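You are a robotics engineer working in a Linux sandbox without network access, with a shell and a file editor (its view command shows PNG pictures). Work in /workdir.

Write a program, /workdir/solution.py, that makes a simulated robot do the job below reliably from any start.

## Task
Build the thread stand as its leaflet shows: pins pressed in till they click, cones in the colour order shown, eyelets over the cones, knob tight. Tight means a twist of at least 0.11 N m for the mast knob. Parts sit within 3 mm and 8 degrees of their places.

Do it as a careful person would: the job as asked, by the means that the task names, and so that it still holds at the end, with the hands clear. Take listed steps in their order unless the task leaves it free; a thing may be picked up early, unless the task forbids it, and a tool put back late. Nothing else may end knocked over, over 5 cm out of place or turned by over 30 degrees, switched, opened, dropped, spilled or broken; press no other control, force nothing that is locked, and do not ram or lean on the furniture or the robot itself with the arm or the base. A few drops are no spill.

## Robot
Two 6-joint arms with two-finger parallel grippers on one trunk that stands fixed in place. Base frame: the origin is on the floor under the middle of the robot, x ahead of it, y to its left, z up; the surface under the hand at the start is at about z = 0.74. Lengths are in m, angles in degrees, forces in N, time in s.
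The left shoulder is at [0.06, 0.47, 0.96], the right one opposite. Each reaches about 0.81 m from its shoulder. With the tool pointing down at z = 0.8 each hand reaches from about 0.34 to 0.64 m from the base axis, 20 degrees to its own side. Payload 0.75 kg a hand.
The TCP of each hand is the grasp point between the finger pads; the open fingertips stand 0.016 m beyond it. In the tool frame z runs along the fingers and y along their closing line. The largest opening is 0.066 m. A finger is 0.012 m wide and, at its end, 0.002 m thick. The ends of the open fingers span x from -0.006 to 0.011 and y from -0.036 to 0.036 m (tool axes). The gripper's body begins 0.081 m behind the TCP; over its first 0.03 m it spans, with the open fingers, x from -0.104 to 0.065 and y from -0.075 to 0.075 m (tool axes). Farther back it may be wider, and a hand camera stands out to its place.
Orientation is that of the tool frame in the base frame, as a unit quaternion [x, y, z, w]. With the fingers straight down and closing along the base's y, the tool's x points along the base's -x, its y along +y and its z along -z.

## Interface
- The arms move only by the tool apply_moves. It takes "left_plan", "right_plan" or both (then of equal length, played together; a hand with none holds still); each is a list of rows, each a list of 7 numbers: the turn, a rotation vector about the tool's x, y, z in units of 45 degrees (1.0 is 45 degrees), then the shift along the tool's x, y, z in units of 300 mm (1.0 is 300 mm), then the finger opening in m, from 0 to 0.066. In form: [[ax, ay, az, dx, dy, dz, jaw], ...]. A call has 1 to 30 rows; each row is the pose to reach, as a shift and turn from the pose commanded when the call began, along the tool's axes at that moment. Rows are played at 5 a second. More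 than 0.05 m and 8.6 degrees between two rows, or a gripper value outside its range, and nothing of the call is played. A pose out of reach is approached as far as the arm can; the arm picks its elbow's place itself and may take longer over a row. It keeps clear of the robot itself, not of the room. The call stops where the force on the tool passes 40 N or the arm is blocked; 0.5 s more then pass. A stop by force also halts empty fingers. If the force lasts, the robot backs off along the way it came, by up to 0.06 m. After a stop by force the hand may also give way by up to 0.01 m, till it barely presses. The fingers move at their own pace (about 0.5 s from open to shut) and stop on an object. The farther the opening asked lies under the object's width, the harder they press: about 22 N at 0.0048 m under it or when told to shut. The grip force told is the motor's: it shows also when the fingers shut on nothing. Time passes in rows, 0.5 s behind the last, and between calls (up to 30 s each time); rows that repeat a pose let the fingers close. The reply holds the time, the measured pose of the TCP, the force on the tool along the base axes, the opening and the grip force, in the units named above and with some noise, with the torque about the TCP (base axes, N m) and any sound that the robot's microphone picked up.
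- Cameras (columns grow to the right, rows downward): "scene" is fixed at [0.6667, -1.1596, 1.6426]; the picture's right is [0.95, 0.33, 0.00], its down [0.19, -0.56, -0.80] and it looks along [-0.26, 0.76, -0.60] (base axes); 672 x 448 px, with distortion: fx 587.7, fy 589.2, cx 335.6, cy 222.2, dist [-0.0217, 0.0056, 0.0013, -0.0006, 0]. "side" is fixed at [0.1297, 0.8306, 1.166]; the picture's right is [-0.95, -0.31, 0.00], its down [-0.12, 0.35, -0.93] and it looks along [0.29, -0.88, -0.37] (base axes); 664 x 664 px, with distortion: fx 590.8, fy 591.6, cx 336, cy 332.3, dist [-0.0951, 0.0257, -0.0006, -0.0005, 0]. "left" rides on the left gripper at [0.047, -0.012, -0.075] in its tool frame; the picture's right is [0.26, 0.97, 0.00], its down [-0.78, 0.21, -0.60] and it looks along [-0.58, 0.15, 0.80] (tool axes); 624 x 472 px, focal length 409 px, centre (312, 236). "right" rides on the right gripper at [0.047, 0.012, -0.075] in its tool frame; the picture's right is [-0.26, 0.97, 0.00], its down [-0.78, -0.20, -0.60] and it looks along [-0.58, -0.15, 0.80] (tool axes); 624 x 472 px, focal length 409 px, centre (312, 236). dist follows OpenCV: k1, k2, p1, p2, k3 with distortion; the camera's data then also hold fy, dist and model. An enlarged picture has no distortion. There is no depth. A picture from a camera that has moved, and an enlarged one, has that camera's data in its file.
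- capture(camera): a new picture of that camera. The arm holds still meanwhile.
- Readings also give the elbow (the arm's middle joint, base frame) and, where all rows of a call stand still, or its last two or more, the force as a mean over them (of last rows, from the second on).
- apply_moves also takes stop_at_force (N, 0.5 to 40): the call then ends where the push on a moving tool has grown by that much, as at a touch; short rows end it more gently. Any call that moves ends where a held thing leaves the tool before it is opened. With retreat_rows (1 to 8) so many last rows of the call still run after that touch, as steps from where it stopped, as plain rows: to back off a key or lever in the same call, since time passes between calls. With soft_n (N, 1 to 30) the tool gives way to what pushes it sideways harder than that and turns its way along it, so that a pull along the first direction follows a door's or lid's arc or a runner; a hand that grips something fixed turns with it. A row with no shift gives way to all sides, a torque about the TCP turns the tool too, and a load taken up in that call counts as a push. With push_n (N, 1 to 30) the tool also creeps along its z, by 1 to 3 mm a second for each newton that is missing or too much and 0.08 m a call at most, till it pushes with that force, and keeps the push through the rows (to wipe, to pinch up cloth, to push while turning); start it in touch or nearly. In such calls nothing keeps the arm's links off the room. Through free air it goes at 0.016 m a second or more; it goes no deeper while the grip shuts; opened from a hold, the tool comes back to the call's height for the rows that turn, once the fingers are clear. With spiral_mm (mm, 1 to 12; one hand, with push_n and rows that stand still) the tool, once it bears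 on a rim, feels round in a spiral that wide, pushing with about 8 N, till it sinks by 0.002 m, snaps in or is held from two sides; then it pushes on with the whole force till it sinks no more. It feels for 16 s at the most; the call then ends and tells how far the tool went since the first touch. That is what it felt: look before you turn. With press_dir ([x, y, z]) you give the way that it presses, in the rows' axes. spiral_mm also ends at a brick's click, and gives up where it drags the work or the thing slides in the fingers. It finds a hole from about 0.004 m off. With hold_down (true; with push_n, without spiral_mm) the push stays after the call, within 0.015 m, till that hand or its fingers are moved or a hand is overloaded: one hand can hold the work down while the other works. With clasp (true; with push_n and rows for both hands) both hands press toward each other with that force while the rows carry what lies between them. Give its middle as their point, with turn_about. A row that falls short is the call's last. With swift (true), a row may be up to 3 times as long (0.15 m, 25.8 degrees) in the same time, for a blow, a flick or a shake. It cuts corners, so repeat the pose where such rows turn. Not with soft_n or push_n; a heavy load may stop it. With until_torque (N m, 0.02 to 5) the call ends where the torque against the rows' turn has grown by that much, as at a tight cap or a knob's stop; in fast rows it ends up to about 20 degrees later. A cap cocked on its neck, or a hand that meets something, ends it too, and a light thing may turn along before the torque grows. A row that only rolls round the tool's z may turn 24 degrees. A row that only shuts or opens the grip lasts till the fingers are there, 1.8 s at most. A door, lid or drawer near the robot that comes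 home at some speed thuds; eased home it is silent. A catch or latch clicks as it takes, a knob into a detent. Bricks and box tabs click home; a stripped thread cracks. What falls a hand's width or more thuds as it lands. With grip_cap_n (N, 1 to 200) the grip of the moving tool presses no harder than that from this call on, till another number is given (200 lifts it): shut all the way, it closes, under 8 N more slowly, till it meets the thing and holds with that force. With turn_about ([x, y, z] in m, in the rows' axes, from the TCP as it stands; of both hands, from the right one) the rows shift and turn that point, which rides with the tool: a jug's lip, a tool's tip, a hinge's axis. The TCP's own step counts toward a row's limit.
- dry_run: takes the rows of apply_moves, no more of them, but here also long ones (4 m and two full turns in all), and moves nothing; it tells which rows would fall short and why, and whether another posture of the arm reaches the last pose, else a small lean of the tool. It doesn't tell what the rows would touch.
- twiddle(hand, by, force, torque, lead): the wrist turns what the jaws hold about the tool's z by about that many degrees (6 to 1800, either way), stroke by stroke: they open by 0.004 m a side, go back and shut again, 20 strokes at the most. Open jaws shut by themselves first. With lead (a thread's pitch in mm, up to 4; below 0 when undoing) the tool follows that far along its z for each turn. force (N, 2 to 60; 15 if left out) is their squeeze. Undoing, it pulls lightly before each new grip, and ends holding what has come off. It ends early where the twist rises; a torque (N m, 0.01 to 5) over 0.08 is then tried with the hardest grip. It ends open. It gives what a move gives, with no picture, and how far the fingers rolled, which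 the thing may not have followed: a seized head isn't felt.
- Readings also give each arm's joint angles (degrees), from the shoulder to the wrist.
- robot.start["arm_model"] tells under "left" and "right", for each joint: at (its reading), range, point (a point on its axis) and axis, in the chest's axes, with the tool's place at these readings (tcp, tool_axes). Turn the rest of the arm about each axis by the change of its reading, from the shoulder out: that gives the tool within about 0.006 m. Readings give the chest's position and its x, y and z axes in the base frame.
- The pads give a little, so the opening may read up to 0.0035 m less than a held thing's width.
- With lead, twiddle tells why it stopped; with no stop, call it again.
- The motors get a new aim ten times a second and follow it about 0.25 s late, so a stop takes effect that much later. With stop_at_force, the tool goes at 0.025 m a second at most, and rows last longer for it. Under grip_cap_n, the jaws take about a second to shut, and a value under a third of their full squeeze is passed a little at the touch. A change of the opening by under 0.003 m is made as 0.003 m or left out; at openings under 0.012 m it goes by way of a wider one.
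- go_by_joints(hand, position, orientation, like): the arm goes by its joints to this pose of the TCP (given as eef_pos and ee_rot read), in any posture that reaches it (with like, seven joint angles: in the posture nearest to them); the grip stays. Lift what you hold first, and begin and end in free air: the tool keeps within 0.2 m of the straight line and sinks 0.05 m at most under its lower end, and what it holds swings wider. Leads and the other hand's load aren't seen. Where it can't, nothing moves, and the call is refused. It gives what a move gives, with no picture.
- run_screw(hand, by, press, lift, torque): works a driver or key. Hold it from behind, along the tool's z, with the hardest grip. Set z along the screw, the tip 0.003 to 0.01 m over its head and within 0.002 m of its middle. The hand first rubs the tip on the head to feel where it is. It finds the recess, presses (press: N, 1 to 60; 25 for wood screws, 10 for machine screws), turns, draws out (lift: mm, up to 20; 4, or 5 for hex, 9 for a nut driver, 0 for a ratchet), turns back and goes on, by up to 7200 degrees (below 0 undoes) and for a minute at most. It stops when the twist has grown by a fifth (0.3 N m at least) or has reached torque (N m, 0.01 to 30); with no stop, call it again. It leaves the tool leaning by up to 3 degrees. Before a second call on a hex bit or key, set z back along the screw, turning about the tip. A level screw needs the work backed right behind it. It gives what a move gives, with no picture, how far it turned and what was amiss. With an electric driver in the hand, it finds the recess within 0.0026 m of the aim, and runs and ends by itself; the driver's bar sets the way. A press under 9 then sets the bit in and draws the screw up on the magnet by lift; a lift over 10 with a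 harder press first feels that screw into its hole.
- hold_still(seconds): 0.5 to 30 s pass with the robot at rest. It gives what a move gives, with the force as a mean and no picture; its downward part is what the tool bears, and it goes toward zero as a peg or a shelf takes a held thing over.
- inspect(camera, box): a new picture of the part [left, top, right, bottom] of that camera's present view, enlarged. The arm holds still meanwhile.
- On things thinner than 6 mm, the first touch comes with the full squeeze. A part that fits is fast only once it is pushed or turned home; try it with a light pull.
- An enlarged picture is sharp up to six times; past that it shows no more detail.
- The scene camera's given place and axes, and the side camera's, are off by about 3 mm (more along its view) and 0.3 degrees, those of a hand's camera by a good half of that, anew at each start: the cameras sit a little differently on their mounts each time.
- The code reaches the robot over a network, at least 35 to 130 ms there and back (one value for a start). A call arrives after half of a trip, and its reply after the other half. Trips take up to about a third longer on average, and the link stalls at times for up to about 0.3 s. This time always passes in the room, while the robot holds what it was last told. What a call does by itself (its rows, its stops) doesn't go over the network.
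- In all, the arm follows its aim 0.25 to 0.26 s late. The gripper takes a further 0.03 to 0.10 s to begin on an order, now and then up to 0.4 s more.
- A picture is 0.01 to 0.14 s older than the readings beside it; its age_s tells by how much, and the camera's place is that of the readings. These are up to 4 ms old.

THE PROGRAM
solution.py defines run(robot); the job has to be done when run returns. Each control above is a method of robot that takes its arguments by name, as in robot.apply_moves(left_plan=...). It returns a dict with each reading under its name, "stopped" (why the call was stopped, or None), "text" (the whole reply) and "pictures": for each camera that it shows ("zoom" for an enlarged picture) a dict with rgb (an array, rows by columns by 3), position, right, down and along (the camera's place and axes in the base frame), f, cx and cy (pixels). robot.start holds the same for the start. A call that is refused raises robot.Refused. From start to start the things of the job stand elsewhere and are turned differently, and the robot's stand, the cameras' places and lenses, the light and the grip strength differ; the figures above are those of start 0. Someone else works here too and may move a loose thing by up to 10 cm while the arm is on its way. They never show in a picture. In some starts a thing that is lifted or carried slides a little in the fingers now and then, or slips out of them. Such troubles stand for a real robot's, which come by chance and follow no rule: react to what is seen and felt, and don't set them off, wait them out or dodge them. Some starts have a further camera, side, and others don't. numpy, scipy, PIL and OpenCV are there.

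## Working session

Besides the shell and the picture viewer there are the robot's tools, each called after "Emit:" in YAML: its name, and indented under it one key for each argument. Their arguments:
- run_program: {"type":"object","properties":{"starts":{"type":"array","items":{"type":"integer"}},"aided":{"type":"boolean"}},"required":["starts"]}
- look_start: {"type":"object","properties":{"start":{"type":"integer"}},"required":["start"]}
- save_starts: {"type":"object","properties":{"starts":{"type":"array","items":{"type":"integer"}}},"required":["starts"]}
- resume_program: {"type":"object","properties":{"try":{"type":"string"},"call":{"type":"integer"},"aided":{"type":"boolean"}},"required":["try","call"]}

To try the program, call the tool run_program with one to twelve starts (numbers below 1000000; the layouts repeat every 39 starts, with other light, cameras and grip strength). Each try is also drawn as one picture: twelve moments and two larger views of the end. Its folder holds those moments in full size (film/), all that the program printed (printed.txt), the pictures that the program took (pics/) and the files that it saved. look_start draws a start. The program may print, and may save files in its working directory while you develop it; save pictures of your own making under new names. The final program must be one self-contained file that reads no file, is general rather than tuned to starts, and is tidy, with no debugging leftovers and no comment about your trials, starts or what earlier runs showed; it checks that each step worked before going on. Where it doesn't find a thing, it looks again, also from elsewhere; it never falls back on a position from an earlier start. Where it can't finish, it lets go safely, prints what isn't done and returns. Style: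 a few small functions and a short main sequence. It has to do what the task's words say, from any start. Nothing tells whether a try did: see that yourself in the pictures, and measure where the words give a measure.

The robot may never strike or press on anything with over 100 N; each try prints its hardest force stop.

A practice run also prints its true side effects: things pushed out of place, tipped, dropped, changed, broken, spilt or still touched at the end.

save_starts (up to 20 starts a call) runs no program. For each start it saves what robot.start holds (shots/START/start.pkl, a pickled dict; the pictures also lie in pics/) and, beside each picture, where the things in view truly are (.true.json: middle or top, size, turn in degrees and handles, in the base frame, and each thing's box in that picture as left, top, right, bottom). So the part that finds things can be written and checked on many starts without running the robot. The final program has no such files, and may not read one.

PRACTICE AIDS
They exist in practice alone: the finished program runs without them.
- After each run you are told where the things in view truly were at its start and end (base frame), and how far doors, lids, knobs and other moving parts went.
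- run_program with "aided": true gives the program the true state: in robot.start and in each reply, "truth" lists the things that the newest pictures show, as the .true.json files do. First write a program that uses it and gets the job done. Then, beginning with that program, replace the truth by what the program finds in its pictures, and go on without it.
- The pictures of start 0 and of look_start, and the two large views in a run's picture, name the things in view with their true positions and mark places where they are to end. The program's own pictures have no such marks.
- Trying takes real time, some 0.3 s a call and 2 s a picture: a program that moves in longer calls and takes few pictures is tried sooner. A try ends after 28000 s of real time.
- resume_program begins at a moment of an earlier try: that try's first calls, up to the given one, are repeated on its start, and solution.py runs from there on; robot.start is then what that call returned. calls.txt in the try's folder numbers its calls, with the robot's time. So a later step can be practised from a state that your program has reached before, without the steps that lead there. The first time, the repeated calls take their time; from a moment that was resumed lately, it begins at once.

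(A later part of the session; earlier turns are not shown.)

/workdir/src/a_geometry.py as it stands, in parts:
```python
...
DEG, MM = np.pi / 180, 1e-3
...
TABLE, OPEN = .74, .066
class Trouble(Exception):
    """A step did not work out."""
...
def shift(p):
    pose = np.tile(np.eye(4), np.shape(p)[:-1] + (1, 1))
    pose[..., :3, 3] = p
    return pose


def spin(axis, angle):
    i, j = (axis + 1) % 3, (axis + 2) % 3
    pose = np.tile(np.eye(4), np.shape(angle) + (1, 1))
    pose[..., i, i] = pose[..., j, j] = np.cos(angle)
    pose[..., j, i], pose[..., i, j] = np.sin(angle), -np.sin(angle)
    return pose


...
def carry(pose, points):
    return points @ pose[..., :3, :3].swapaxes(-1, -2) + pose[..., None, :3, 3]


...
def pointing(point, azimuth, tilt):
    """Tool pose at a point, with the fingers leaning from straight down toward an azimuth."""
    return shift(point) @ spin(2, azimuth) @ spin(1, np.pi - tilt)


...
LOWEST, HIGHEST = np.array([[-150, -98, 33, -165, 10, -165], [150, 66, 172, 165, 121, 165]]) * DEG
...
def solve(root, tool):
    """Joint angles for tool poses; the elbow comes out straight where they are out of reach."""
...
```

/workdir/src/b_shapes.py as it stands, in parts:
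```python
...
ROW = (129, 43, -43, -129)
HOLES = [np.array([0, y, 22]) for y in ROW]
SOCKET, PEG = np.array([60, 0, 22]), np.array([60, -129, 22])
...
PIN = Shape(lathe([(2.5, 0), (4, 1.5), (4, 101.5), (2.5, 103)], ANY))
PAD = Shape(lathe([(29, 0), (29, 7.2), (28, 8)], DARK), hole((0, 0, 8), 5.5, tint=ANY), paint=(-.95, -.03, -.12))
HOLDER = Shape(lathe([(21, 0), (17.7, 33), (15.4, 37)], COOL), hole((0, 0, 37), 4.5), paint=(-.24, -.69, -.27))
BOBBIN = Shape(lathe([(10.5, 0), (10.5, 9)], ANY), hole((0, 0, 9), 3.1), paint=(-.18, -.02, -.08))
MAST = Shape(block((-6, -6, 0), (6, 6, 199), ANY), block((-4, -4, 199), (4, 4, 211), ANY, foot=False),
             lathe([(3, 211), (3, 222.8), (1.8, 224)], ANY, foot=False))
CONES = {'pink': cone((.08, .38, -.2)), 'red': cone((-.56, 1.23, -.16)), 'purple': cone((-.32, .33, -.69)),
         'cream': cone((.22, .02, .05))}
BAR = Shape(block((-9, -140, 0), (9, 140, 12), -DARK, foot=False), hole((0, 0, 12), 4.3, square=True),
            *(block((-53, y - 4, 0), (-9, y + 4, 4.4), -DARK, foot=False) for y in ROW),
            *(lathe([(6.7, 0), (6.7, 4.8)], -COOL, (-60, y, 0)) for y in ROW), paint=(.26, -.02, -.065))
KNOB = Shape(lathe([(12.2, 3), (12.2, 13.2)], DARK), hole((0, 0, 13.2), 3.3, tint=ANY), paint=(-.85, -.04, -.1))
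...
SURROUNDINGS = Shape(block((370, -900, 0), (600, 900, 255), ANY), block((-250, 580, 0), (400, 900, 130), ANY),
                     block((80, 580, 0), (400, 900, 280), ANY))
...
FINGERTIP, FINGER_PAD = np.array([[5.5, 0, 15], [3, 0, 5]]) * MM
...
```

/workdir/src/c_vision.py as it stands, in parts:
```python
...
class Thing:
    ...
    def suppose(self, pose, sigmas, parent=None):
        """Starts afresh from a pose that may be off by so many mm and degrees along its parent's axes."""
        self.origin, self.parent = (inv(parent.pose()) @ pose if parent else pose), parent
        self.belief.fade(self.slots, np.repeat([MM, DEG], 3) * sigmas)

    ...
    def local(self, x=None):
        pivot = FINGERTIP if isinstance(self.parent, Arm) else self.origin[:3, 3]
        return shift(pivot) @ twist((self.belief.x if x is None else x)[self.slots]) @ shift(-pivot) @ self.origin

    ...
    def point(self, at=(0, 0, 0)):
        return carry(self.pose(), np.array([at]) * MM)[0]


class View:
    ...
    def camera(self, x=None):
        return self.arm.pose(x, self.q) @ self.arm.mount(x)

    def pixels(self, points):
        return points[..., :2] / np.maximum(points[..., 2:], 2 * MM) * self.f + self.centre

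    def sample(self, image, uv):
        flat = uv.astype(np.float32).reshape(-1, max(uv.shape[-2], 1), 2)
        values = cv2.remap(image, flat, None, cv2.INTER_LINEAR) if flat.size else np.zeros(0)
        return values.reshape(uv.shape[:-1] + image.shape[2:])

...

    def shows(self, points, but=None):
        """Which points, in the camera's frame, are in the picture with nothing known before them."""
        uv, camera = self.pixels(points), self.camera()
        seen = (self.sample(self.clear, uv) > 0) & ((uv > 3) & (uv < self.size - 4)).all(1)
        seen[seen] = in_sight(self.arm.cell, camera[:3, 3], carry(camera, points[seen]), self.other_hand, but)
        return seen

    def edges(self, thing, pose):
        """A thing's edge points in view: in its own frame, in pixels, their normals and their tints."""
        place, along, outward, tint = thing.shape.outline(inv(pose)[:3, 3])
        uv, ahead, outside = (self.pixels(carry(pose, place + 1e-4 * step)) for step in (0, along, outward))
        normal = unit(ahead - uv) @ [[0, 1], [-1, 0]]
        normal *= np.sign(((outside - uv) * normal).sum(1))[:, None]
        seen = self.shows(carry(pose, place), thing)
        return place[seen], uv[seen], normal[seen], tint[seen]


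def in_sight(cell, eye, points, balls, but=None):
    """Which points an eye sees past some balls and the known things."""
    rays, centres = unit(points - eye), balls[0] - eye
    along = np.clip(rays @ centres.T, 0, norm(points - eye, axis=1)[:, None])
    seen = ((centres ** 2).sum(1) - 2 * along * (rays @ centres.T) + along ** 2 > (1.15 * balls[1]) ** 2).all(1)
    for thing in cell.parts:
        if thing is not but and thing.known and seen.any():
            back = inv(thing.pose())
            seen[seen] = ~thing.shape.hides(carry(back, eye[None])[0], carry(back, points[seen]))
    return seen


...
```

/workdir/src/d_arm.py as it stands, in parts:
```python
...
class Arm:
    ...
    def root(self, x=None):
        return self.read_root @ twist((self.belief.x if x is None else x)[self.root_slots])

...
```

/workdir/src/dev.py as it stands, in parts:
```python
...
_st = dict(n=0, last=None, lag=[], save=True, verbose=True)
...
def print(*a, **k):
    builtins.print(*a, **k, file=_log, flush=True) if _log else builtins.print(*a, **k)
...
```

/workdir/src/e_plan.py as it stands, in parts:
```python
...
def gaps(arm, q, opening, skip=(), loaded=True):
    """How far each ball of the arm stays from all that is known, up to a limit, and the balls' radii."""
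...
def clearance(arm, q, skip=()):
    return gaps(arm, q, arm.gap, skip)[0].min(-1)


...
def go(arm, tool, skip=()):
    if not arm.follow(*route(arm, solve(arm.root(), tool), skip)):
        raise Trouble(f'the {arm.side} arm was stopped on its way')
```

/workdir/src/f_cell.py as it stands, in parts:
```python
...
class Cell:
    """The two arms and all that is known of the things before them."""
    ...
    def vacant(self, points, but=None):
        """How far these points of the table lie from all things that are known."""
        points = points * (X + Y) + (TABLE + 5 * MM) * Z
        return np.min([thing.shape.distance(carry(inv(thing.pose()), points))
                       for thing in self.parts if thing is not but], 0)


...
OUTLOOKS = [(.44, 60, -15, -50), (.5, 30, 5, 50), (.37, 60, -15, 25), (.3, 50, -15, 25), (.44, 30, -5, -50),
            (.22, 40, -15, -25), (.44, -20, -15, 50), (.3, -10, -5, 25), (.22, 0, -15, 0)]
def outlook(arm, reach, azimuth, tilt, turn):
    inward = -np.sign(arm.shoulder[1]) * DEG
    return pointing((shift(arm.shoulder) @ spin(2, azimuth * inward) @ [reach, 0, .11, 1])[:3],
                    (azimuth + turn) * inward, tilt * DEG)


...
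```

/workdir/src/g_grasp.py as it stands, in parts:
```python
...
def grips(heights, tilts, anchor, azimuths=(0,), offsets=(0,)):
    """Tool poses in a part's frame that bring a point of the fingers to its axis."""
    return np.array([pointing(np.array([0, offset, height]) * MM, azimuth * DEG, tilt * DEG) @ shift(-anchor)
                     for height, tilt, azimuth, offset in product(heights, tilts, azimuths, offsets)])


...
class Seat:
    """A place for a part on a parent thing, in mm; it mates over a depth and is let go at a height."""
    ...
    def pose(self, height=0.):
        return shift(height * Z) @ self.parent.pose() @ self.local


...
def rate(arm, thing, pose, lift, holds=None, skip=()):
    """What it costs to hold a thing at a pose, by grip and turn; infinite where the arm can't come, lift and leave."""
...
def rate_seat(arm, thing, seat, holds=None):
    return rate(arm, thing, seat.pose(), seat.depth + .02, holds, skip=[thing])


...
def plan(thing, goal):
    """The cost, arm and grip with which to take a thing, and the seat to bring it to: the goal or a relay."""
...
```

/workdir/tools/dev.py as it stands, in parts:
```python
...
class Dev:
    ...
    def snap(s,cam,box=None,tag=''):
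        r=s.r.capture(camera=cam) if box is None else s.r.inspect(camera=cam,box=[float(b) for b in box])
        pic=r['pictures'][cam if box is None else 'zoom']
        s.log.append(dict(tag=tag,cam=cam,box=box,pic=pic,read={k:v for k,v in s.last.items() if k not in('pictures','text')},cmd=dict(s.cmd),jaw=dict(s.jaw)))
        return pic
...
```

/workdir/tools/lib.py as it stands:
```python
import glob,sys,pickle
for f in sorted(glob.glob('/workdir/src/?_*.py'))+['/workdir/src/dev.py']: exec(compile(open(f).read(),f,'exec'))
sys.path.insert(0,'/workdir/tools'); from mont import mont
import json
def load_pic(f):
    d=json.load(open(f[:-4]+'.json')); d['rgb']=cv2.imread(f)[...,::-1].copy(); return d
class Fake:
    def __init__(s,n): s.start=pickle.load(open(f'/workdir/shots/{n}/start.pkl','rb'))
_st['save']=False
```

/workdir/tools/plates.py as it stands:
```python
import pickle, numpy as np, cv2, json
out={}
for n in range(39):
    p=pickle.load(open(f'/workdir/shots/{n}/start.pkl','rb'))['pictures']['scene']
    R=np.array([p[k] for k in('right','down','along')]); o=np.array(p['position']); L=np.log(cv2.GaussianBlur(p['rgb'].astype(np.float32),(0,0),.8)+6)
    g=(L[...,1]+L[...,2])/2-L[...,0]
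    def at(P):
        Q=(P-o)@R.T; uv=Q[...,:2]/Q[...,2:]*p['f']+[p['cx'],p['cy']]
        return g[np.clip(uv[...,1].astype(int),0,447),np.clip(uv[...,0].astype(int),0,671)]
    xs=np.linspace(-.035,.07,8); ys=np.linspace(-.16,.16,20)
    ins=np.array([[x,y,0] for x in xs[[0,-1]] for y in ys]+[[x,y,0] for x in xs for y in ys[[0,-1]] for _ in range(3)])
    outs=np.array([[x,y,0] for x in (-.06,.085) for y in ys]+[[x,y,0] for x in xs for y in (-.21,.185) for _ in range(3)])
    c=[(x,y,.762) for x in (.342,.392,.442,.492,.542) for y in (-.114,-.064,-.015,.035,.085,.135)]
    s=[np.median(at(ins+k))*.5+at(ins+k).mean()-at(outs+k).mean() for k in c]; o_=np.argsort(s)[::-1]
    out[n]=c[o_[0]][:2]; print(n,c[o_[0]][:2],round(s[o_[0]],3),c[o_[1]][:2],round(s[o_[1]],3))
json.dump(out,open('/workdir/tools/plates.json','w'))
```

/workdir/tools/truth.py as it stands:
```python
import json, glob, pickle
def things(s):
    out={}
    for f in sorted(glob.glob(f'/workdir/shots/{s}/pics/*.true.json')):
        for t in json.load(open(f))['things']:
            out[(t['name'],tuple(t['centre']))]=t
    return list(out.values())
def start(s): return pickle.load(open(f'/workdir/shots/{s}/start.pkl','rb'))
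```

```bash
cd /workdir && python - <<'E'
s=open('tools/plates.py').read()
s=s.replace("out={}","out={}\nimport sys; sys.path.insert(0,'/workdir/tools'); from truth import things")
s=s.replace("s=[np.median(at(ins+k))*.5+at(ins+k).mean()-at(outs+k).mean() for k in c];","""T=things(n); m=[t for t in T if t['name']=='mast'][0]['centre']
    hit=lambda k:any(-.042-t['size'][1]/2<t['centre'][0]-k[0]<.078+t['size'][1]/2 and abs(t['centre'][1]-k[1])<.17+t['size'][1]/2 for t in T)
    s=[np.median(at(ins+k))*.5+at(ins+k).mean()-at(outs+k).mean()-hit(k)-.03*((m[0]-.093-k[0])**2+.4*(m[1]+.425-k[1])**2)/.03**2 for k in c];""")
open('tools/plates.py','w').write(s)
E
python tools/plates.py | awk '{printf "%s | ", $0} NR%3==0{print ""}'
```

```text
0 (0.392, -0.064) 0.17 (0.392, -0.015) 0.051 | 1 (0.492, 0.035) 0.178 (0.492, 0.085) 0.063 | 2 (0.442, -0.064) 0.111 (0.392, -0.064) -0.026 | 
3 (0.492, -0.015) 0.224 (0.492, 0.035) 0.148 | 4 (0.492, 0.085) 0.135 (0.542, 0.085) 0.016 | 5 (0.492, -0.015) 0.118 (0.542, -0.015) 0.007 | 
6 (0.442, 0.035) 0.084 (0.442, -0.015) 0.048 | 7 (0.392, 0.035) 0.057 (0.492, 0.085) -0.503 | 8 (0.492, -0.015) 0.171 (0.492, 0.035) 0.046 | 
9 (0.492, -0.015) 0.058 (0.492, 0.035) -0.036 | 10 (0.492, -0.015) 0.179 (0.542, -0.015) 0.052 | 11 (0.492, 0.035) 0.079 (0.492, -0.015) -0.927 | 
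12 (0.492, 0.035) 0.109 (0.492, -0.015) -0.027 | 13 (0.492, -0.015) 0.139 (0.542, -0.015) 0.051 | 14 (0.442, 0.135) 0.188 (0.492, 0.135) 0.034 | 
15 (0.442, 0.035) 0.144 (0.442, 0.085) 0.128 | 16 (0.442, -0.064) 0.039 (0.442, -0.114) -0.026 | 17 (0.442, 0.085) 0.17 (0.492, 0.085) 0.053 | 
18 (0.492, -0.015) 0.151 (0.492, 0.035) 0.055 | 19 (0.442, 0.035) 0.161 (0.442, -0.015) 0.05 | 20 (0.492, -0.015) 0.076 (0.492, -0.064) 0.068 | 
21 (0.442, 0.035) 0.128 (0.492, 0.035) 0.043 | 22 (0.492, -0.015) 0.139 (0.542, -0.015) 0.022 | 23 (0.492, 0.085) 0.062 (0.492, 0.035) -0.003 | 
24 (0.442, -0.015) 0.179 (0.442, -0.064) 0.063 | 25 (0.442, 0.035) 0.135 (0.442, 0.085) 0.056 | 26 (0.442, 0.085) 0.124 (0.442, 0.135) 0.011 | 
27 (0.542, -0.015) -0.033 (0.492, -0.015) -0.102 | 28 (0.542, 0.085) 0.072 (0.442, 0.135) -0.471 | 29 (0.492, 0.035) 0.058 (0.492, -0.015) 0.01 | 
30 (0.442, 0.035) 0.161 (0.492, 0.035) 0.032 | 31 (0.442, 0.035) 0.17 (0.492, 0.035) 0.048 | 32 (0.492, -0.015) 0.127 (0.492, -0.064) 0.077 | 
33 (0.492, 0.035) 0.21 (0.492, 0.085) 0.074 | 34 (0.442, 0.135) 0.13 (0.442, 0.085) -0.005 | 35 (0.492, 0.085) 0.069 (0.492, 0.035) 0.051 | 
36 (0.442, 0.035) 0.145 (0.492, 0.035) -0.003 | 37 (0.492, 0.085) 0.063 (0.492, 0.135) -0.025 | 38 (0.542, 0.085) 0.055 (0.492, 0.085) -0.006 | 
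```

```bash
cd /workdir && cat > tools/feas.py <<'E'
exec(open('/workdir/tools/off.py').read())
import json
_st['verbose']=False
PLATE={int(k):v for k,v in json.load(open('/workdir/tools/plates.json')).items()}
def true_cell(n):
    c=Cell(Fake(n)); T=true_things(n); by=lambda s:[t for t in T if t['name']==s]
    bx,by_=PLATE[n]; c.base.suppose(shift([bx,by_,TABLE]),0); c.rest.shape=SURROUNDINGS; c.rest.suppose(c.base.pose(),0)
    c.leaflet.suppose(c.base.pose()@shift([.14,-.02,.005])@spin(1,30*DEG),0)
    at=lambda t:shift([*t['centre'][:2],TABLE])
    for g,s in((c.pads,'felt pad'),(c.holders,'cone holder'),(c.cones,'overlock cone'),([c.bobbin],'wound bobbin')):
        for k,t in zip(g,by(s)): k.suppose(at(t),0)
    t=by('guide bar')[0]; c.bar.suppose(at(t)@spin(2,(t['yaw']+90)*DEG)@shift(.0289*X),0)
    t=by('mast')[0]; c.rack.suppose(at(t)@spin(2,(t['yaw']+90)*DEG)@shift(.1*Y),0); c.mast.suppose(c.rack.pose()@shift([0,-.1,.004]),0,c.rack)
    for k,p in enumerate(c.pins): p.suppose(c.rack.pose()@shift([0,.1-.05*k,.004]),0,c.rack)
    r=np.random.default_rng(n)
    while True:
        p=c.base.point((r.uniform(-200,-80),r.uniform(-330,200),0))
        if c.vacant(p[None])>.035: break
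    c.knob.suppose(shift(p),0)
    for a in c.arms: a.reading=solve(a.root(),outlook(a,*OUTLOOKS[-1]))
    return c
def bring(c,things,seat,out):
    for hop in range(3):
        opts=[]
        for t in things:
            try: opts.append((*plan(t,seat),t))
            except Trouble: pass
        if not opts:
            t=things[0]; why=[int(np.isfinite(rate(a,t,t.pose(),.045)).any()) for a in c.arms]+[int(np.isfinite(rate_seat(a,t,seat)).any()) for a in c.arms]
            out.append(f'**{t.name.split()[-1]}{why}**'); t.suppose(seat.pose(),0,seat.parent); return t
        cost,arm,g,s,t=min(opts,key=lambda o:o[0]); things=[t]
        t.suppose(s.pose(),0,s.parent); tilt=np.arccos(-HANDLING[t.shape].grips[g][2,2])/DEG
        out.append(f"{t.name.split()[-1][:3]}:{arm.side[0]}{tilt:.0f}/{cost:.1f}{'' if s is seat else '>'}")
        if s is seat: return t
    out.append('**LOOP**'); return t
def whole(n):
    c=true_cell(n); out=[]; t0=time.process_time()
    for group,z,depth,order in((c.pins,3.6,18.4,ORD[0]),(c.pads,22,85,ORD[1]),(c.holders,30,77,ORD[2])):
        left=list(group)
        for k in order: left.remove(bring(c,left,Seat(c.base,(0,ROW[k],z),depth),out))
    bring(c,[c.bobbin],Seat(c.base,PEG,18),out); bring(c,[c.mast],Seat(c.base,SOCKET-18*Z,18),out)
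    for k in ORD[3]: bring(c,[c.cones[k]],Seat(c.base,(0,ROW[k],30),77),out)
    bring(c,[c.bar],Seat(c.mast,(0,0,199),25),out); bring(c,[c.knob],Seat(c.mast,(0,0,221),3),out)
    print(n,PLATE[n],' '.join(o for o in out if ALL or '*' in o or '>' in o),f'{time.process_time()-t0:.0f}s',flush=True)
ORD=[[1,2,0,3]]*4; ALL=False
if __name__=='__main__':
    ALL=len(sys.argv)<6
    for n in map(int,sys.argv[1:]): whole(n)
E
python tools/feas.py 0 4 28 14
```

```text
0 [0.392, -0.064] pin:r28/0.5 pin:r28/0.5 pin:r28/0.6 pin:r37/0.6 pad:r12/0.4 pad:r12/0.4 pad:r24/0.8 pad:r12/0.6 hol:r12/0.3 hol:r12/0.2 hol:r24/0.5 hol:r12/0.8 bob:r12/0.2 mas:r28/0.6 con:l24/0.6 con:l41/1.1 con:l12/0.5 con:l12/3.6> con:r12/0.5 bar:l24/5.1> bar:r12/0.9 kno:r24/0.2 20s
4 [0.492, 0.085] pin:r62/2.5 pin:r37/0.9 pin:r28/4.4> pin:l37/1.0 pin:r28/0.6 pad:l12/0.4 pad:r41/1.5 pad:l41/1.9 pad:r24/0.5 hol:l33/0.9 hol:r41/1.3 hol:r12/3.4> hol:l12/0.2 hol:r24/0.4 bob:l12/53.2> bob:l12/53.2> bob:l12/53.2> **LOOP** mas:r62/5.2> mas:l62/1.2 con:l12/0.6 con:l24/0.7 con:l12/0.5 con:l41/1.1 bar:l41/1.0 kno:l33/0.5 39s
28 [0.542, 0.085] pin:r46/5.1> pin:l28/0.7 pin:r46/1.6 pin:r28/5.1> pin:l46/1.6 pin:r28/0.7 pad:l24/0.5 pad:l33/1.3 pad:r12/3.7> pad:l12/0.4 pad:r24/0.8 hol:r12/3.6> hol:l24/0.5 hol:r12/4.0> hol:l24/0.8 hol:r12/3.5> hol:l12/0.3 hol:r33/0.7 bob:r12/53.3> bob:r12/53.3> bob:r12/53.3> **LOOP** mas:r62/6.6> mas:l70/1.6 con:l24/0.6 con:l33/0.9 con:l33/1.1 con:l56/2.1 bar:l12/53.2> bar:l12/53.3> bar:l12/53.3> **LOOP** kno:l41/0.6 42s
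14 [0.442, 0.135] pin:l62/2.1 pin:r37/1.0 pin:r28/3.9> pin:l28/0.5 pin:r28/0.6 pad:l12/0.4 pad:l33/1.0 pad:r12/3.6> pad:l12/0.3 pad:r24/1.6 hol:r12/3.4> hol:l12/0.2 hol:r12/3.4> hol:l12/0.3 hol:r12/3.4> hol:l12/0.2 hol:r33/1.0 bob:r41/1.7 mas:r62/5.0> mas:l62/1.1 con:l12/0.5 con:l12/0.5 con:l12/0.5 con:l24/0.7 bar:l12/0.4 kno:l24/0.2 54s
```

```bash
cd /workdir && cat > /tmp/ov.py <<'E'
import pickle, numpy as np, cv2, json
P=json.load(open('/workdir/tools/plates.json')); ims=[]
for n in (27,28,38,29,32,16):
    p=pickle.load(open(f'/workdir/shots/{n}/start.pkl','rb'))['pictures']['scene']
    R=np.array([p[k] for k in('right','down','along')]); o=np.array(p['position']); x,y=P[str(n)]
    Q=(np.array([[x+a,y+b,.762] for a,b in((-.042,-.17),(.078,-.17),(.078,.17),(-.042,.17))])-o)@R.T; uv=Q[:,:2]/Q[:,2:]*p['f']+[p['cx'],p['cy']]
    im=cv2.resize(p['rgb'][...,::-1],None,fx=2,fy=2); cv2.polylines(im,[(uv*2).astype(np.int32)],True,(0,0,255),1); c=(uv.mean(0)*2).astype(int)
    im=cv2.copyMakeBorder(im,200,200,200,200,0)[c[1]+30:c[1]+370,c[0]:c[0]+400].copy(); cv2.putText(im,f'{n} {x} {y}',(5,20),0,.6,(0,255,255),2); ims.append(im)
cv2.imwrite('/workdir/view/a.png',np.vstack([np.hstack(ims[:3]),np.hstack(ims[3:])]))
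E
python /tmp/ov.py
```

```text
(no output)
```

View /workdir/view/a.png

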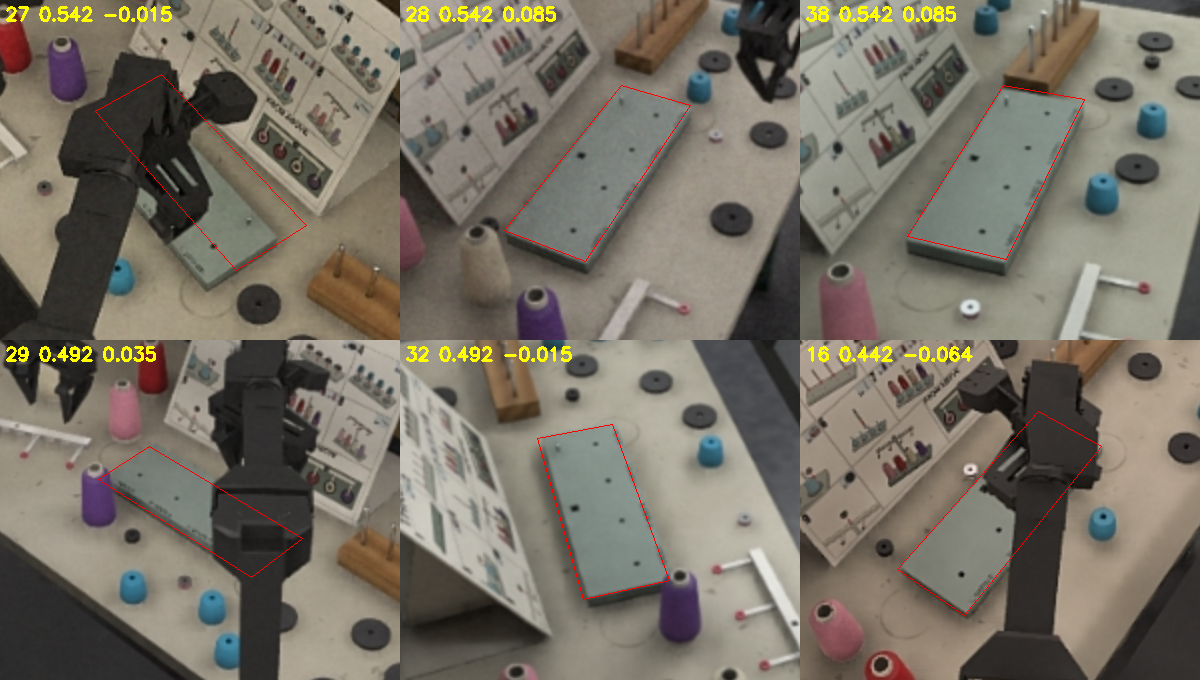

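```bash
cd /workdir && python - <<'E'
import json
P=json.load(open('tools/plates.json')); P['27']=[.492,-.015]; json.dump(P,open('tools/plates.json','w'))
E
cat > /tmp/t.py <<'E'
__name__='x'
exec(open('/workdir/tools/feas.py').read())
for n in (4,28):
  c=true_cell(n)
  for g,z in((c.pins,3.6),(c.pads,22),(c.holders,30)):
    for k,t in enumerate(g): t.suppose(Seat(c.base,(0,ROW[k],z)).pose(),0,c.base)
  arm=c.arms[1]; seat=Seat(c.base,PEG,18)
  for tilt in (33,41,48,56):
    for az in (24,48,60,72,84,96):
      T=seat.pose(.011)@spin(2,az*DEG)@grips([4.4],[tilt],FINGERTIP)[0]; q=solve(arm.root(),np.array([T,shift(.02*Z)@T]))
      m=np.minimum(q-LOWEST,HIGHEST-q).min(0)/DEG
      out=[]
      for t in c.things:
        g,r=gaps(arm,q,.029,[k for k in c.things if k is not t],False); g=g-np.minimum(.3*r-.5*MM,3.5*MM)
        if g.min()<.003: out.append(f'{t.name}:{g.min()/MM:.0f}@{g.min(0).argmin()}')
      print(n,tilt,az,m.argmin(),m.min().round(),out)
E
python /tmp/t.py
```

```text
4 33 24 1 13.0 ['pin:-10@111', 'cone holder:-3@103']
4 33 48 1 14.0 ['pin:-14@110', 'cone holder:-8@103']
4 33 60 1 13.0 ['pin:-14@110', 'cone holder:-6@103']
4 33 72 1 10.0 ['pin:-8@107', 'cone holder:-1@103']
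4 33 84 1 6.0 ['pin:2@107']
4 33 96 1 -1.0 []
4 41 24 4 13.0 ['pin:-15@111', 'cone holder:-9@103']
4 41 48 4 7.0 ['pin:-14@107', 'cone holder:-12@103']
4 41 60 4 14.0 ['pin:-14@107', 'cone holder:-8@103']
4 41 72 1 12.0 ['pin:-1@107', 'cone holder:-2@103']
4 41 84 1 8.0 []
4 41 96 1 1.0 []
4 48 24 4 7.0 ['pin:-15@108', 'cone holder:-12@103']
4 48 48 4 -2.0 ['pin:-14@107', 'cone holder:-15@103']
4 48 60 4 10.0 ['pin:-6@107', 'cone holder:-11@103']
4 48 72 1 13.0 ['cone holder:-1@103']
4 48 84 1 8.0 []
4 48 96 1 1.0 []
4 56 24 4 9.0 ['pin:-15@105', 'cone holder:-19@104']
4 56 48 4 2.0 ['pin:-8@88', 'cone holder:-19@104']
4 56 60 4 12.0 ['pin:-0@88', 'cone holder:-10@103']
4 56 72 1 13.0 ['cone holder:-2@95']
4 56 84 1 8.0 ['rack:2@43']
4 56 96 1 0.0 ['rack:2@43']
28 33 24 1 4.0 ['pin:-10@111', 'cone holder:-3@103']
28 33 48 1 4.0 ['pin:-14@110', 'cone holder:-8@103']
28 33 60 1 2.0 ['pin:-14@110', 'cone holder:-6@103']
28 33 72 2 -5.0 ['pin:-8@107', 'cone holder:-1@103']
28 33 84 2 -22.0 ['cone holder:-1@94']
28 33 96 2 -22.0 ['cone holder:-5@85']
28 41 24 1 8.0 ['pin:-15@111', 'cone holder:-9@103']
28 41 48 1 9.0 ['pin:-14@107', 'cone holder:-12@103']
28 41 60 1 6.0 ['pin:-14@107', 'cone holder:-8@103']
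28 41 72 1 2.0 ['pin:-1@107', 'cone holder:-2@103']
28 41 84 2 -10.0 []
28 41 96 2 -22.0 ['base:2@48', 'cone holder:-2@85']
28 48 24 4 8.0 ['pin:-15@108', 'cone holder:-12@103']
28 48 48 4 5.0 ['pin:-14@107', 'cone holder:-15@103']
28 48 60 1 8.0 ['pin:-6@107', 'cone holder:-11@103']
28 48 72 1 4.0 ['cone holder:-1@103']
28 48 84 1 -4.0 []
28 48 96 2 -22.0 ['base:0@56', 'cone holder:2@85']
28 56 24 4 6.0 ['pin:-15@105', 'cone holder:-19@104']
28 56 48 4 1.0 ['pin:-8@88', 'cone holder:-19@104']
28 56 60 1 9.0 ['pin:-0@88', 'cone holder:-10@103']
28 56 72 1 4.0 ['cone holder:-2@95']
28 56 84 1 -3.0 ['rack:3@43']
28 56 96 2 -22.0 ['base:2@56', 'rack:3@45']
```

```bash
cd /workdir && cat exp/e9.py; echo ------; cat exp/e7.py; echo -----; cat tools/mock.py; tail -30 runs/018_start4/calls.txt | cut -c1-150 | head -8
```

```text
def run(robot):
    robot=Counting(robot); c=Cell(robot); _st.update(save=False,verbose=False); L,R=c.arms
    survey(c); save_state(c,'survey'); out=[]
    def shots(arm,name,P,half,specs):
        for dist,da,tilt in specs:
            for extra in (0,.03,.06,.1):
                T=gaze0(arm,P,dist+extra,radial(arm,P)+da,tilt); q=solve(arm.root(),T)
                if reachable(q) and clearance(arm,q[None])[0]>.012: break
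            else: print('skip',name,da,tilt); continue
            go(arm,T); v=arm.snap()
            for t in [c.base]+c.pads+c.holders: measure(v,t)
            v=zoom0(arm,P,half); out.append((name,v.rgb,v.f,v.centre,v.camera(),arm.side))
    S=[(.15,0,10),(.16,30,45),(.16,-30,60),(.16,0,75)]
    shots(L,'knob',c.knob.point((0,0,6)),.022,S)
    shots(L,'bar',c.bar.point((-25,0,6)),.07,[(.18,0,15),(.18,40,50),(.18,-40,50)])
    shots(L,'bar',c.bar.point((-25,-129,6)),.05,[(.16,0,15),(.16,30,55)])
    shots(L,'bar',c.bar.point((0,0,6)),.02,[(.14,0,20)])
    park(L)
    shots(R,'rack',c.rack.point((0,0,20)),.14,[(.28,0,15),(.28,-30,45),(.28,25,50)])
    shots(R,'mast',c.mast.point((0,0,205)),.025,[(.16,0,60),(.16,-25,80)])
    pickle.dump((out,{t.name:t.pose() for t in c.things}),open('close.pkl','wb'))
------
def run(robot):
    c=Cell(robot); park(c.arms[1])
    for arm in c.arms: print(len(look_round(arm,0)))
-----
"""Kinematic stand-in for the robot, to catch errors before a real try."""
import pickle, numpy as np, sys, os
from scipy.spatial.transform import Rotation
class Refused(Exception): pass
class Mock:
    Refused=Refused
    def __init__(s,G,n):
        s.G=G; s.start=pickle.load(open(f'/workdir/shots/{n}/start.pkl','rb')); s.t=0; s.cmd={}; s.gap={}; s.mount={}; s.calls=0; s.width=lambda h:0.
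        for h in('left','right'):
            T=G['shift'](s.start[h+'_eef_pos']); T[:3,:3]=Rotation.from_quat(s.start[h+'_ee_rot']).as_matrix()
            s.mount[h]=np.linalg.inv(T)@G['camera_pose'](s.start['pictures'][h]); s.cmd[h]=T; s.gap[h]=.066
        s.q={h:G['solve'](G['shift'](G['SHOULDERS'][h]),s.cmd[h]) for h in s.cmd}
    def move(s,h,T):
        G=s.G; s.cmd[h]=T; q=G['solve'](G['shift'](G['SHOULDERS'][h]),T); assert np.isfinite(q).all()
        assert np.linalg.norm(G['chain'](G['shift'](G['SHOULDERS'][h]),q)[-1]-T)<1e-3, 'out of reach'
        g=G['weight_torques'](q)/G['STIFFNESS']; f=G['FRICTION']+abs(g)*[0,.43,0,0,0,0]; s.q[h]=np.clip(s.q[h],q+g-f,q+g+f)
    def reply(s):
        G=s.G; r=dict(time_s=s.t,stopped=None,text='',pictures={}); s.calls+=1
        for h in s.cmd:
            T=G['chain'](G['shift'](G['SHOULDERS'][h]),s.q[h])[-1]; sg=np.array([1]*6 if h=='right' else[-1,1,1,-1,1,-1])
            r.update({h+'_eef_pos':T[:3,3].tolist(),h+'_ee_rot':Rotation.from_matrix(T[:3,:3]).as_quat().tolist(),h+'_joint angles':np.insert(np.degrees(s.q[h]*sg),2,0).tolist(),h+'_contact_force':[0,0,0],h+'_moment':[0,0,0],h+'_finger_gap':s.gap[h],h+'_finger_force':0})
        return r
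    def apply_moves(s,left_plan=None,right_plan=None,**kw):
        G=s.G
        for h,P in(('left',left_plan),('right',right_plan)):
            if P is None: continue
            P=np.array(P); assert 1<=len(P)<=30 and np.isfinite(P).all(); T0=s.cmd[h]
            for r in P:
                T=T0@G['twist'](np.r_[r[3:6]*.3,np.radians(r[:3]*45)]); d=G['untwist'](np.linalg.inv(s.cmd[h])@T)
                assert np.linalg.norm(d[:3])<.05 and np.degrees(np.linalg.norm(d[3:]))<8.6, d
                s.move(h,T); s.gap[h]=max(r[6],s.width(h))
            n=len(P)
        s.t+=.2*n+.6; return s.reply()
    def hold_still(s,seconds): s.t+=seconds; return s.reply()
    def pic(s,h,box=None):
        if h not in s.cmd: return s.start['pictures'][h]
        C=s.G['chain'](s.G['shift'](s.G['SHOULDERS'][h]),s.q[h])[-1]@s.mount[h]; f,cx,cy=408.7,312,236
        if box:
            assert 0<=box[0]<box[2]<=624 and 0<=box[1]<box[3]<=472, box
            k=624/(box[2]-box[0]); f,cx,cy=f*k,(cx-box[0])*k,(cy-box[1])*k
        s.t+=.12; return dict(rgb=np.full((472,624,3),120,np.uint8),position=C[:3,3],right=C[:3,0],down=C[:3,1],along=C[:3,2],f=f,cx=cx,cy=cy)
    def capture(s,camera): return dict(pictures={camera:s.pic(camera)})
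    def inspect(s,camera,box): return dict(pictures={'zoom':s.pic(camera,box)})
if __name__=='__main__':
    os.chdir('/tmp'); G={}; exec(compile(open('/workdir/solution.py').read(),'/workdir/solution.py','exec'),G); G['_st'].update(save=False,verbose=False)
    import io,contextlib,time; t=time.time(); m=Mock(G,int(sys.argv[1]))
    with contextlib.redirect_stdout(open('/tmp/mock.txt','w')): G['run'](m)
    print('mock ok; sim',round(m.t),'calls',m.calls,'cpu',round(time.time()-t,1))
45 93.3 s capture
46 93.6 s inspect
47 97.2 s apply_moves
48 97.4 s capture
49 97.6 s inspect
50 101.2 s apply_moves
51 103.2 s apply_moves
52 103.3 s capture
```

```bash
cd /workdir && cat exp/e4.py; echo; echo ----; cat exp/e5.py; echo ----; cat exp/e6.py | head -70; cat runs/018_start4/printed.txt | tail -20
```

```text
def run(robot):
    robot=Counting(robot); c=start4(robot); L,R=c.arms
    park(c,L); calibrate(c,R); pin=c.pins[0]
    take(c,R,pin,50,radial(R,pin.point()),35,.03)
    R.slide(shift(.06*Z)@R.tool(),.4); SHOW(R,'lifted')
    R.snap(); measure(zoom(R,pin.point((0,0,15)),.025),pin); FIXED(robot,'side',pin.point((0,0,30)),.06); print('in hand',untwist(inv(pin.origin)@pin.local()))
    P=c.base.point(HOLES[3]); az=radial(R,P)
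    def tool_for(h):
        T=pointing(0*Z,az*DEG,35*DEG); G=T@pin.local(); ax=np.cross(G[:3,2],Z); T=twist([0,0,0,*ax])@T
        return shift(c.base.point(HOLES[3])+Z*h-(T@pin.local())[:3,3])@T
    go(c,R,tool_for(.03)); v=R.snap(); measure(v,c.base); measure(zoom(R,pin.point((0,0,15)),.025),pin)
    R.settle(tool_for(.002),at=pin.local()[:3,3]); R.snap(); FIXED(robot,'side',P,.04); print('tip',(pin.point()-P)/MM)
    R.send(np.array([R.aim])); save_state(c,'hover')
    down=R.tool()[2,:3]*-1
    R.send(np.array([R.aim]*3),push_n=15,spiral_mm=4,press_dir=down.tolist()); SHOW(R,'spiral'); print(R.reply['text'][-600:]); print('tip',(pin.point()-P)/MM)
    R.snap(); FIXED(robot,'side',P,.06)
    R.send(np.array([R.aim]*10),push_n=28,press_dir=down.tolist()); SHOW(R,'push'); print('tip',(pin.point()-P)/MM)
    R.snap(); FIXED(robot,'side',P,.06)
    R.grip(.03); R.slide(R.tool()@shift(-.08*Z)); R.grip(OPEN); v=R.snap(); measure(v,c.base); print(c.base.point()); FIXED(robot,'side',P+.04*Z,.08)

----
def run(robot):
    c=load_state(robot,start4,'/workdir/runs/014_start4/hover.state',4); L,R=c.arms; pin=c.pins[0]; P=c.base.point(HOLES[3])
    T=R.tool(); T=shift(P-pin.point())@T
    def report(tag):
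        SHOW(R,tag); poses=chain(R.shoulder,R.reading); J=np.r_[levers(poses,poses[-1][:3,3]),np.transpose([p[:3,a] for p,(a,_) in zip(poses,LINKS)])]
        print('    tip',((pin.point()-P)/MM).round(1),'tau',(J.T@np.r_[R.force,R.reply['right_moment']]).round(2),'lag',((R.reading-R.aim-R.sag(R.reading))/DEG).round(2))
    for depth in (2,6,10,14):
        R.slide(shift(-depth*MM*Z)@T,.08,free=False); R.send(np.array([R.aim]*3)); report(f'depth {depth}')
    q=solve(R.shoulder,shift(-14*MM*Z)@T); poses=chain(R.shoulder,q); a0=R.aim.copy()
    for F in (4,8,12,16,20,24,28,32):
        aim=a0-F*Z@levers(poses,poses[-1][:3,3])/STIFFNESS
        R.send(np.array([(R.aim+aim)/2,aim])); report(f'push {F}')
        if R.reply['stopped']: break
        R.send(np.array([aim]*3)); report('   hold')
        if R.reply['stopped']: break
    R.snap(); FIXED(robot,'side',P,.06)
----
SPOTS=[(.5,48,5,0),(.43,62,-10,-15),(.3,38,-12,10),(.47,28,0,25),(.44,2,0,0),(.22,0,-15,0)]
def run(robot):
    c=Cell0(robot); L,R=c.arms
    c.add('keep',Shape(block((-200,-700,0),(200,700,250),ANY),block((-450,-700,0),(200,700,120),ANY)),.65,0)
    park(c,R)
    for arm,s in((L,-1),(R,1)):
        for r,a,t,da in SPOTS:
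            go(c,arm,pointing(arm.shoulder+[r*np.cos(a*DEG),s*r*np.sin(a*DEG),.11],s*(a+da)*DEG,t*DEG)); arm.snap()
```

```bash
cd /workdir && python - <<'E'
import re
def sub(f,a,b,n=1):
    s=open(f).read(); assert a in s,(f,a); open(f,'w').write(s.replace(a,b) if n==0 else s.replace(a,b,n))
sub('src/c_vision.py','''    def sample(self, image, uv):''','''    def enlarged(self, point, half):
        """A new picture of the part that reaches so far round a point."""
        at = carry(inv(self.camera()), point[None])[0]
        size = self.size * np.clip(2 * half * self.f / abs(at[2]) / self.size[1], 1 / 6, .99)
        corner = np.clip(self.pixels(at) - size / 2, 0, self.size - size - .01)
        return self.arm.snap([*corner, *(corner + size)])

    def sample(self, image, uv):''')
sub('src/c_vision.py','def shows(self, points, but=None)','def shows(self, points, but=())')
sub('src/c_vision.py','self.shows(carry(pose, place), thing)','self.shows(carry(pose, place), [thing])')
sub('src/c_vision.py','balls, but=None)','balls, but=())')
sub('src/c_vision.py','if thing is not but and thing.known and seen.any()','if thing not in but and thing.known and seen.any()')
sub('src/e_plan.py','gaps(arm, q, arm.gap, skip)','gaps(arm, q, max(arm.gap, arm.jaw), skip)')
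E
cat > src/g_grasp.py <<'E'


# ------------------------------------------------------------------ grasps

def grips(heights, tilts, anchor, azimuths=(0,), offsets=(0,)):
    """Tool poses in a part's frame that bring a point of the fingers to its axis."""
    return np.array([pointing(np.array([0, offset, height]) * MM, azimuth * DEG, tilt * DEG) @ shift(-anchor)
                     for height, tilt, azimuth, offset in product(heights, tilts, azimuths, offsets)])


def handling(width, likeness, *poses):
    """A part's width in mm, the turn in degrees that leaves it the same, and its grips."""
    return SimpleNamespace(width=width * MM, turns=spin(2, np.arange(0, 360, likeness) * DEG), grips=np.concatenate(poses))


LOW_TILTS = (12, 24, 33, 41, 48)
HANDLING = {PIN: handling(8, 12, grips([52], (28, 37, 46, 55), FINGER_PAD), grips([64], (62, 70), FINGERTIP)),
            PAD: handling(58, 12, grips([4.4], LOW_TILTS, FINGERTIP)),
            HOLDER: handling(39, 12, grips([22], LOW_TILTS, FINGER_PAD)),
            BOBBIN: handling(21, 4, grips([4.4], LOW_TILTS, FINGERTIP)),
            MAST: handling(12, 90, grips([140], (28, 37, 46, 55), FINGER_PAD), grips([110], (62, 70), FINGERTIP)),
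            BAR: handling(18, 360, grips([4.6], LOW_TILTS, FINGERTIP, (90, -90), (0, -24, 24, -66, 66))),
            KNOB: handling(24, 12, grips([6.5], LOW_TILTS, FINGERTIP)),
            **dict.fromkeys(CONES.values(), handling(45, 12, grips([86], (*LOW_TILTS, 56), FINGER_PAD)))}


class Seat:
    """A place for a part on a parent thing. In mm: where, over what depth they mate and how far above it's let go."""

    def __init__(self, parent, at, depth=0, drop=0, turned=np.eye(4)):
        self.parent, self.local, self.depth, self.drop = parent, shift(np.array(at) * MM) @ turned, depth * MM, drop * MM

    def pose(self, height=0.):
        return shift(height * Z) @ self.parent.pose() @ self.local


def opening(thing, spare):
    return min(HANDLING[thing.shape].width + spare, OPEN)


def rate(arm, thing, pose, lift, holds=None, spare=.016, skip=()):
    """What it costs to hold a thing at a pose, by grip and turn; infinite where the arm can't come, lift and leave."""
    ways = HANDLING[thing.shape]
    holds = ways.grips if holds is None else holds
    tools = pose @ ways.turns @ holds[:, None]
    stops = np.stack([shift(k * lift * Z) @ tools for k in (0, .5, 1)] + [tools @ shift(-k * Z) for k in (.025, .05)], 2)
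    q = solve(arm.root(), stops)
    margins = np.minimum(q - LOWEST, HIGHEST - q).min(2)
    costs = np.exp(-np.maximum(margins, 0) / (8 * DEG)).sum(-1) + .25 * q[:, :, 0, 3] ** 2 + .3 * tools[..., 2, 2]
    costs += 400 * holds[:, 1:2, 3] ** 2
    fine = (margins > 1.5 * DEG).all(-1) & (np.ptp(q, axis=2).max(-1) < 45 * DEG) & (tools[..., 2, 2] < -.2)
    if fine.any():
        gap, radii = gaps(arm, q[fine], opening(thing, spare), skip, loaded=False)
        costs[fine] += .03 * (np.maximum(1 - gap / np.minimum(3 * radii, .018), 0) ** 2).sum((1, 2))
        fine[fine] = (gap > np.minimum(.3 * radii - .5 * MM, 3 * MM)).all((1, 2))
    return np.where(fine, costs + .3, np.inf)


def rate_seat(arm, thing, seat, holds=None):
    return rate(arm, thing, seat.pose(seat.drop), seat.depth - seat.drop + .015, holds, .006, [thing])


def relays(thing):
    """Places where one hand may leave a thing for the next."""
    cell = thing.cell
    if thing.shape is PIN:
        seats = [Seat(cell.base, at - 13 * Z, 13) for at in HOLES]
        return [seat for seat in seats if min(norm(pin.point() - seat.pose()[:3, 3]) for pin in cell.pins) > .02]
    turns = [spin(2, k * np.pi / 4) for k in range(8)]
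    rests = {MAST: [turn @ shift([-.11, 0, .006]) @ spin(1, np.pi / 2) for turn in turns], BAR: turns}
    seats = [Seat(cell.base, (x, y, 0), turned=rest) for rest in rests.get(thing.shape, turns[:1])
             for x in (-100, -140, -180) for y in range(-200, 201, 40)]
    outlines = carry(np.array([seat.pose() for seat in seats]), thing.shape.edges[::7, 0])
    on_table = carry(inv(cell.base.pose()), outlines)[..., 0].min(1) > -.225
    room = np.minimum(cell.vacant(outlines, thing).min(1), .04) * on_table
    merit = room - .05 * np.abs(outlines[..., 1].mean(1)) + cell.random.uniform(0, .004, len(seats))
    return [seats[k] for k in np.argsort(-merit)[:10] if room[k] > .015]


def options(thing, seat, onward=0):
    """Ways to bring a thing to a seat: their cost, the thing, the arm, the grip and the seat."""
    for arm in thing.cell.arms:
        if thing.parent is arm:
            yield rate_seat(arm, thing, seat, inv(thing.local())[None]).min() + onward, thing, arm, None, seat
        elif not arm.other.held:
            costs = rate_seat(arm, thing, seat).min(1) + onward
            if np.isfinite(costs).any():
                costs += rate(arm, thing, thing.pose(), .045).min(1)
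            yield costs.min(), thing, arm, costs.argmin(), seat


def plan(things, goal):
    """The best way to bring one of these things to the goal, or to a relay on the way there."""
    ways, cell = [way for thing in things for way in options(thing, goal)], goal.parent.cell
    if min(way[0] for way in ways) > 4:
        last = [rate_seat(arm, things[0], goal).min(1) for arm in cell.arms]
        thing = min(things, key=lambda thing: norm(thing.point() - cell.base.point((-100, 0, 0))))
        for seat in relays(thing):
            onward = min((rate_seat(arm, thing, seat).min(1) + cost).min() for arm, cost in zip(cell.arms, last))
            ways += options(thing, seat, min(onward, 50) + 3)
    cost, *way = min(ways, key=lambda way: way[0])
    if np.isinf(cost):
        raise Trouble(f'no way to bring the {things[0].name} to its place')
    PLAN(cost, *way, goal)  # dev
    return way
E
cat >> src/dev.py <<'E'
def PLAN(cost, thing, arm, grip, seat, goal):
    _st['plan'] = cost; g = None if grip is None else HANDLING[thing.shape].grips[grip]
    if _st.get('plans', True): print(f"PLAN {thing.name} at {(thing.point()/MM).round()} {arm.side} cost {cost:.1f}", '' if g is None else f"tilt {np.arccos(-g[2,2])/DEG:.0f} off {g[1,3]/MM:.0f}", 'goal' if seat is goal else 'relay', (seat.local[:3,3]/MM).round())
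E
python - <<'E'
s=open('/workdir/tools/feas.py').read()
a=s.index('def bring'); b=s.index('ORD=[[')
s=s[:a]+'''_st['plans']=False
def bring(c,things,seat,out):
    for hop in range(3):
        try: t,arm,g,s=plan(things,seat)
        except Trouble:
            t=things[0]; why=[int(np.isfinite(rate(a,t,t.pose(),.045)).any()) for a in c.arms]+[int(np.isfinite(rate_seat(a,t,seat)).any()) for a in c.arms]
            out.append(f'**{t.name.split()[-1]}{why}**'); t.suppose(seat.pose(),0,seat.parent); return t
        things=[t]; cost=_st['plan']
        t.suppose(s.pose(),0,s.parent); tilt=np.arccos(-HANDLING[t.shape].grips[g][2,2])/DEG
        out.append(f"{t.name.split()[-1][:3]}:{arm.side[0]}{tilt:.0f}/{cost:.1f}{'' if s is seat else '>'}{'*'*int(cost>(4 if s is seat else 8))}")
        if s is seat: return t
    out.append('**LOOP**'); t.suppose(seat.pose(),0,seat.parent); return t
def whole(n):
    c=true_cell(n); out=[]; t0=time.process_time()
    for group,z,depth,drop,order in((c.pins,3.6,18.4,0,ORD[0]),(c.pads,22,85,3,ORD[1]),(c.holders,30,77,3,ORD[2])):
        left=list(group)
        for k in order: left.remove(bring(c,left,Seat(c.base,(0,ROW[k],z),depth,drop),out))
    bring(c,[c.bobbin],Seat(c.base,PEG,18,10),out); bring(c,[c.mast],Seat(c.base,SOCKET-18*Z,18),out)
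    for k in ORD[3]: bring(c,[c.cones[k]],Seat(c.base,(0,ROW[k],30),77,3),out)
    bring(c,[c.bar],Seat(c.mast,(0,0,199),25,2),out); bring(c,[c.knob],Seat(c.mast,(0,0,221),3),out)
    print(n,PLATE[n],' '.join(o for o in out if ALL or '*' in o),sum('>' in o for o in out),'relays',f'{time.process_time()-t0:.0f}s',flush=True)
'''+s[b:]
open('/workdir/tools/feas.py','w').write(s)
E
export OMP_NUM_THREADS=1; (python tools/feas.py $(seq 0 2 38) > /tmp/f0.txt 2>&1 &  python tools/feas.py $(seq 1 2 38) > /tmp/f1.txt 2>&1; wait); sleep 20; sort -n /tmp/f0.txt /tmp/f1.txt
```

```text
0 [0.392, -0.064] bar:r33/5.0* 1 relays 16s
1 [0.492, 0.035]  3 relays 16s
2 [0.442, -0.064]  0 relays 8s
3 [0.492, -0.015] pin:r28/53.6>* **pin[0, 1, 1, 0]** 5 relays 22s
4 [0.492, 0.085]  3 relays 11s
5 [0.492, -0.015]  4 relays 24s
6 [0.442, 0.035]  4 relays 33s
7 [0.392, 0.035]  2 relays 18s
8 [0.492, -0.015] **pad[0, 0, 1, 0]** 3 relays 18s
9 [0.492, -0.015] bar:l48/5.7* 2 relays 17s
10 [0.492, -0.015] **pad[0, 0, 1, 0]** bar:l48/5.7* 2 relays 22s
11 [0.492, 0.035] **pad[0, 0, 0, 1]** 4 relays 27s
12 [0.492, 0.035] **bobbin[0, 0, 0, 1]** 3 relays 25s
13 [0.492, -0.015] bar:l48/5.9* 3 relays 22s
14 [0.442, 0.135]  5 relays 22s
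15 [0.442, 0.035] **pad[0, 0, 0, 1]** 5 relays 38s
16 [0.442, -0.064] **pad[0, 0, 0, 1]** 2 relays 18s
17 [0.442, 0.085]  4 relays 21s
18 [0.492, -0.015] bar:l48/5.9* 3 relays 17s
19 [0.442, 0.035]  4 relays 20s
20 [0.492, -0.015] **holder[0, 0, 0, 1]** bar:l48/5.8* 3 relays 24s
21 [0.442, 0.035]  3 relays 15s
22 [0.492, -0.015] **holder[0, 0, 0, 1]** bar:l48/5.8* 2 relays 19s
23 [0.492, 0.085] **holder[0, 0, 1, 0]** **holder[0, 0, 1, 1]** **bobbin[0, 0, 0, 1]** 3 relays 24s
24 [0.442, -0.015]  1 relays 11s
25 [0.442, 0.035]  4 relays 21s
26 [0.442, 0.085]  3 relays 14s
27 [0.492, -0.015]  4 relays 21s
28 [0.542, 0.085] bar:l48/6.0* 6 relays 18s
29 [0.492, 0.035]  3 relays 13s
30 [0.442, 0.035]  3 relays 17s
31 [0.442, 0.035]  3 relays 15s
32 [0.492, -0.015]  4 relays 18s
33 [0.492, 0.035]  3 relays 12s
34 [0.442, 0.135]  4 relays 14s
35 [0.492, 0.085]  4 relays 12s
36 [0.442, 0.035] **holder[0, 0, 1, 0]** 2 relays 15s
37 [0.492, 0.085] **holder[0, 0, 1, 1]** 4 relays 15s
38 [0.542, 0.085] **holder[0, 0, 1, 0]** bar:l48/6.1* 7 relays 30s
```

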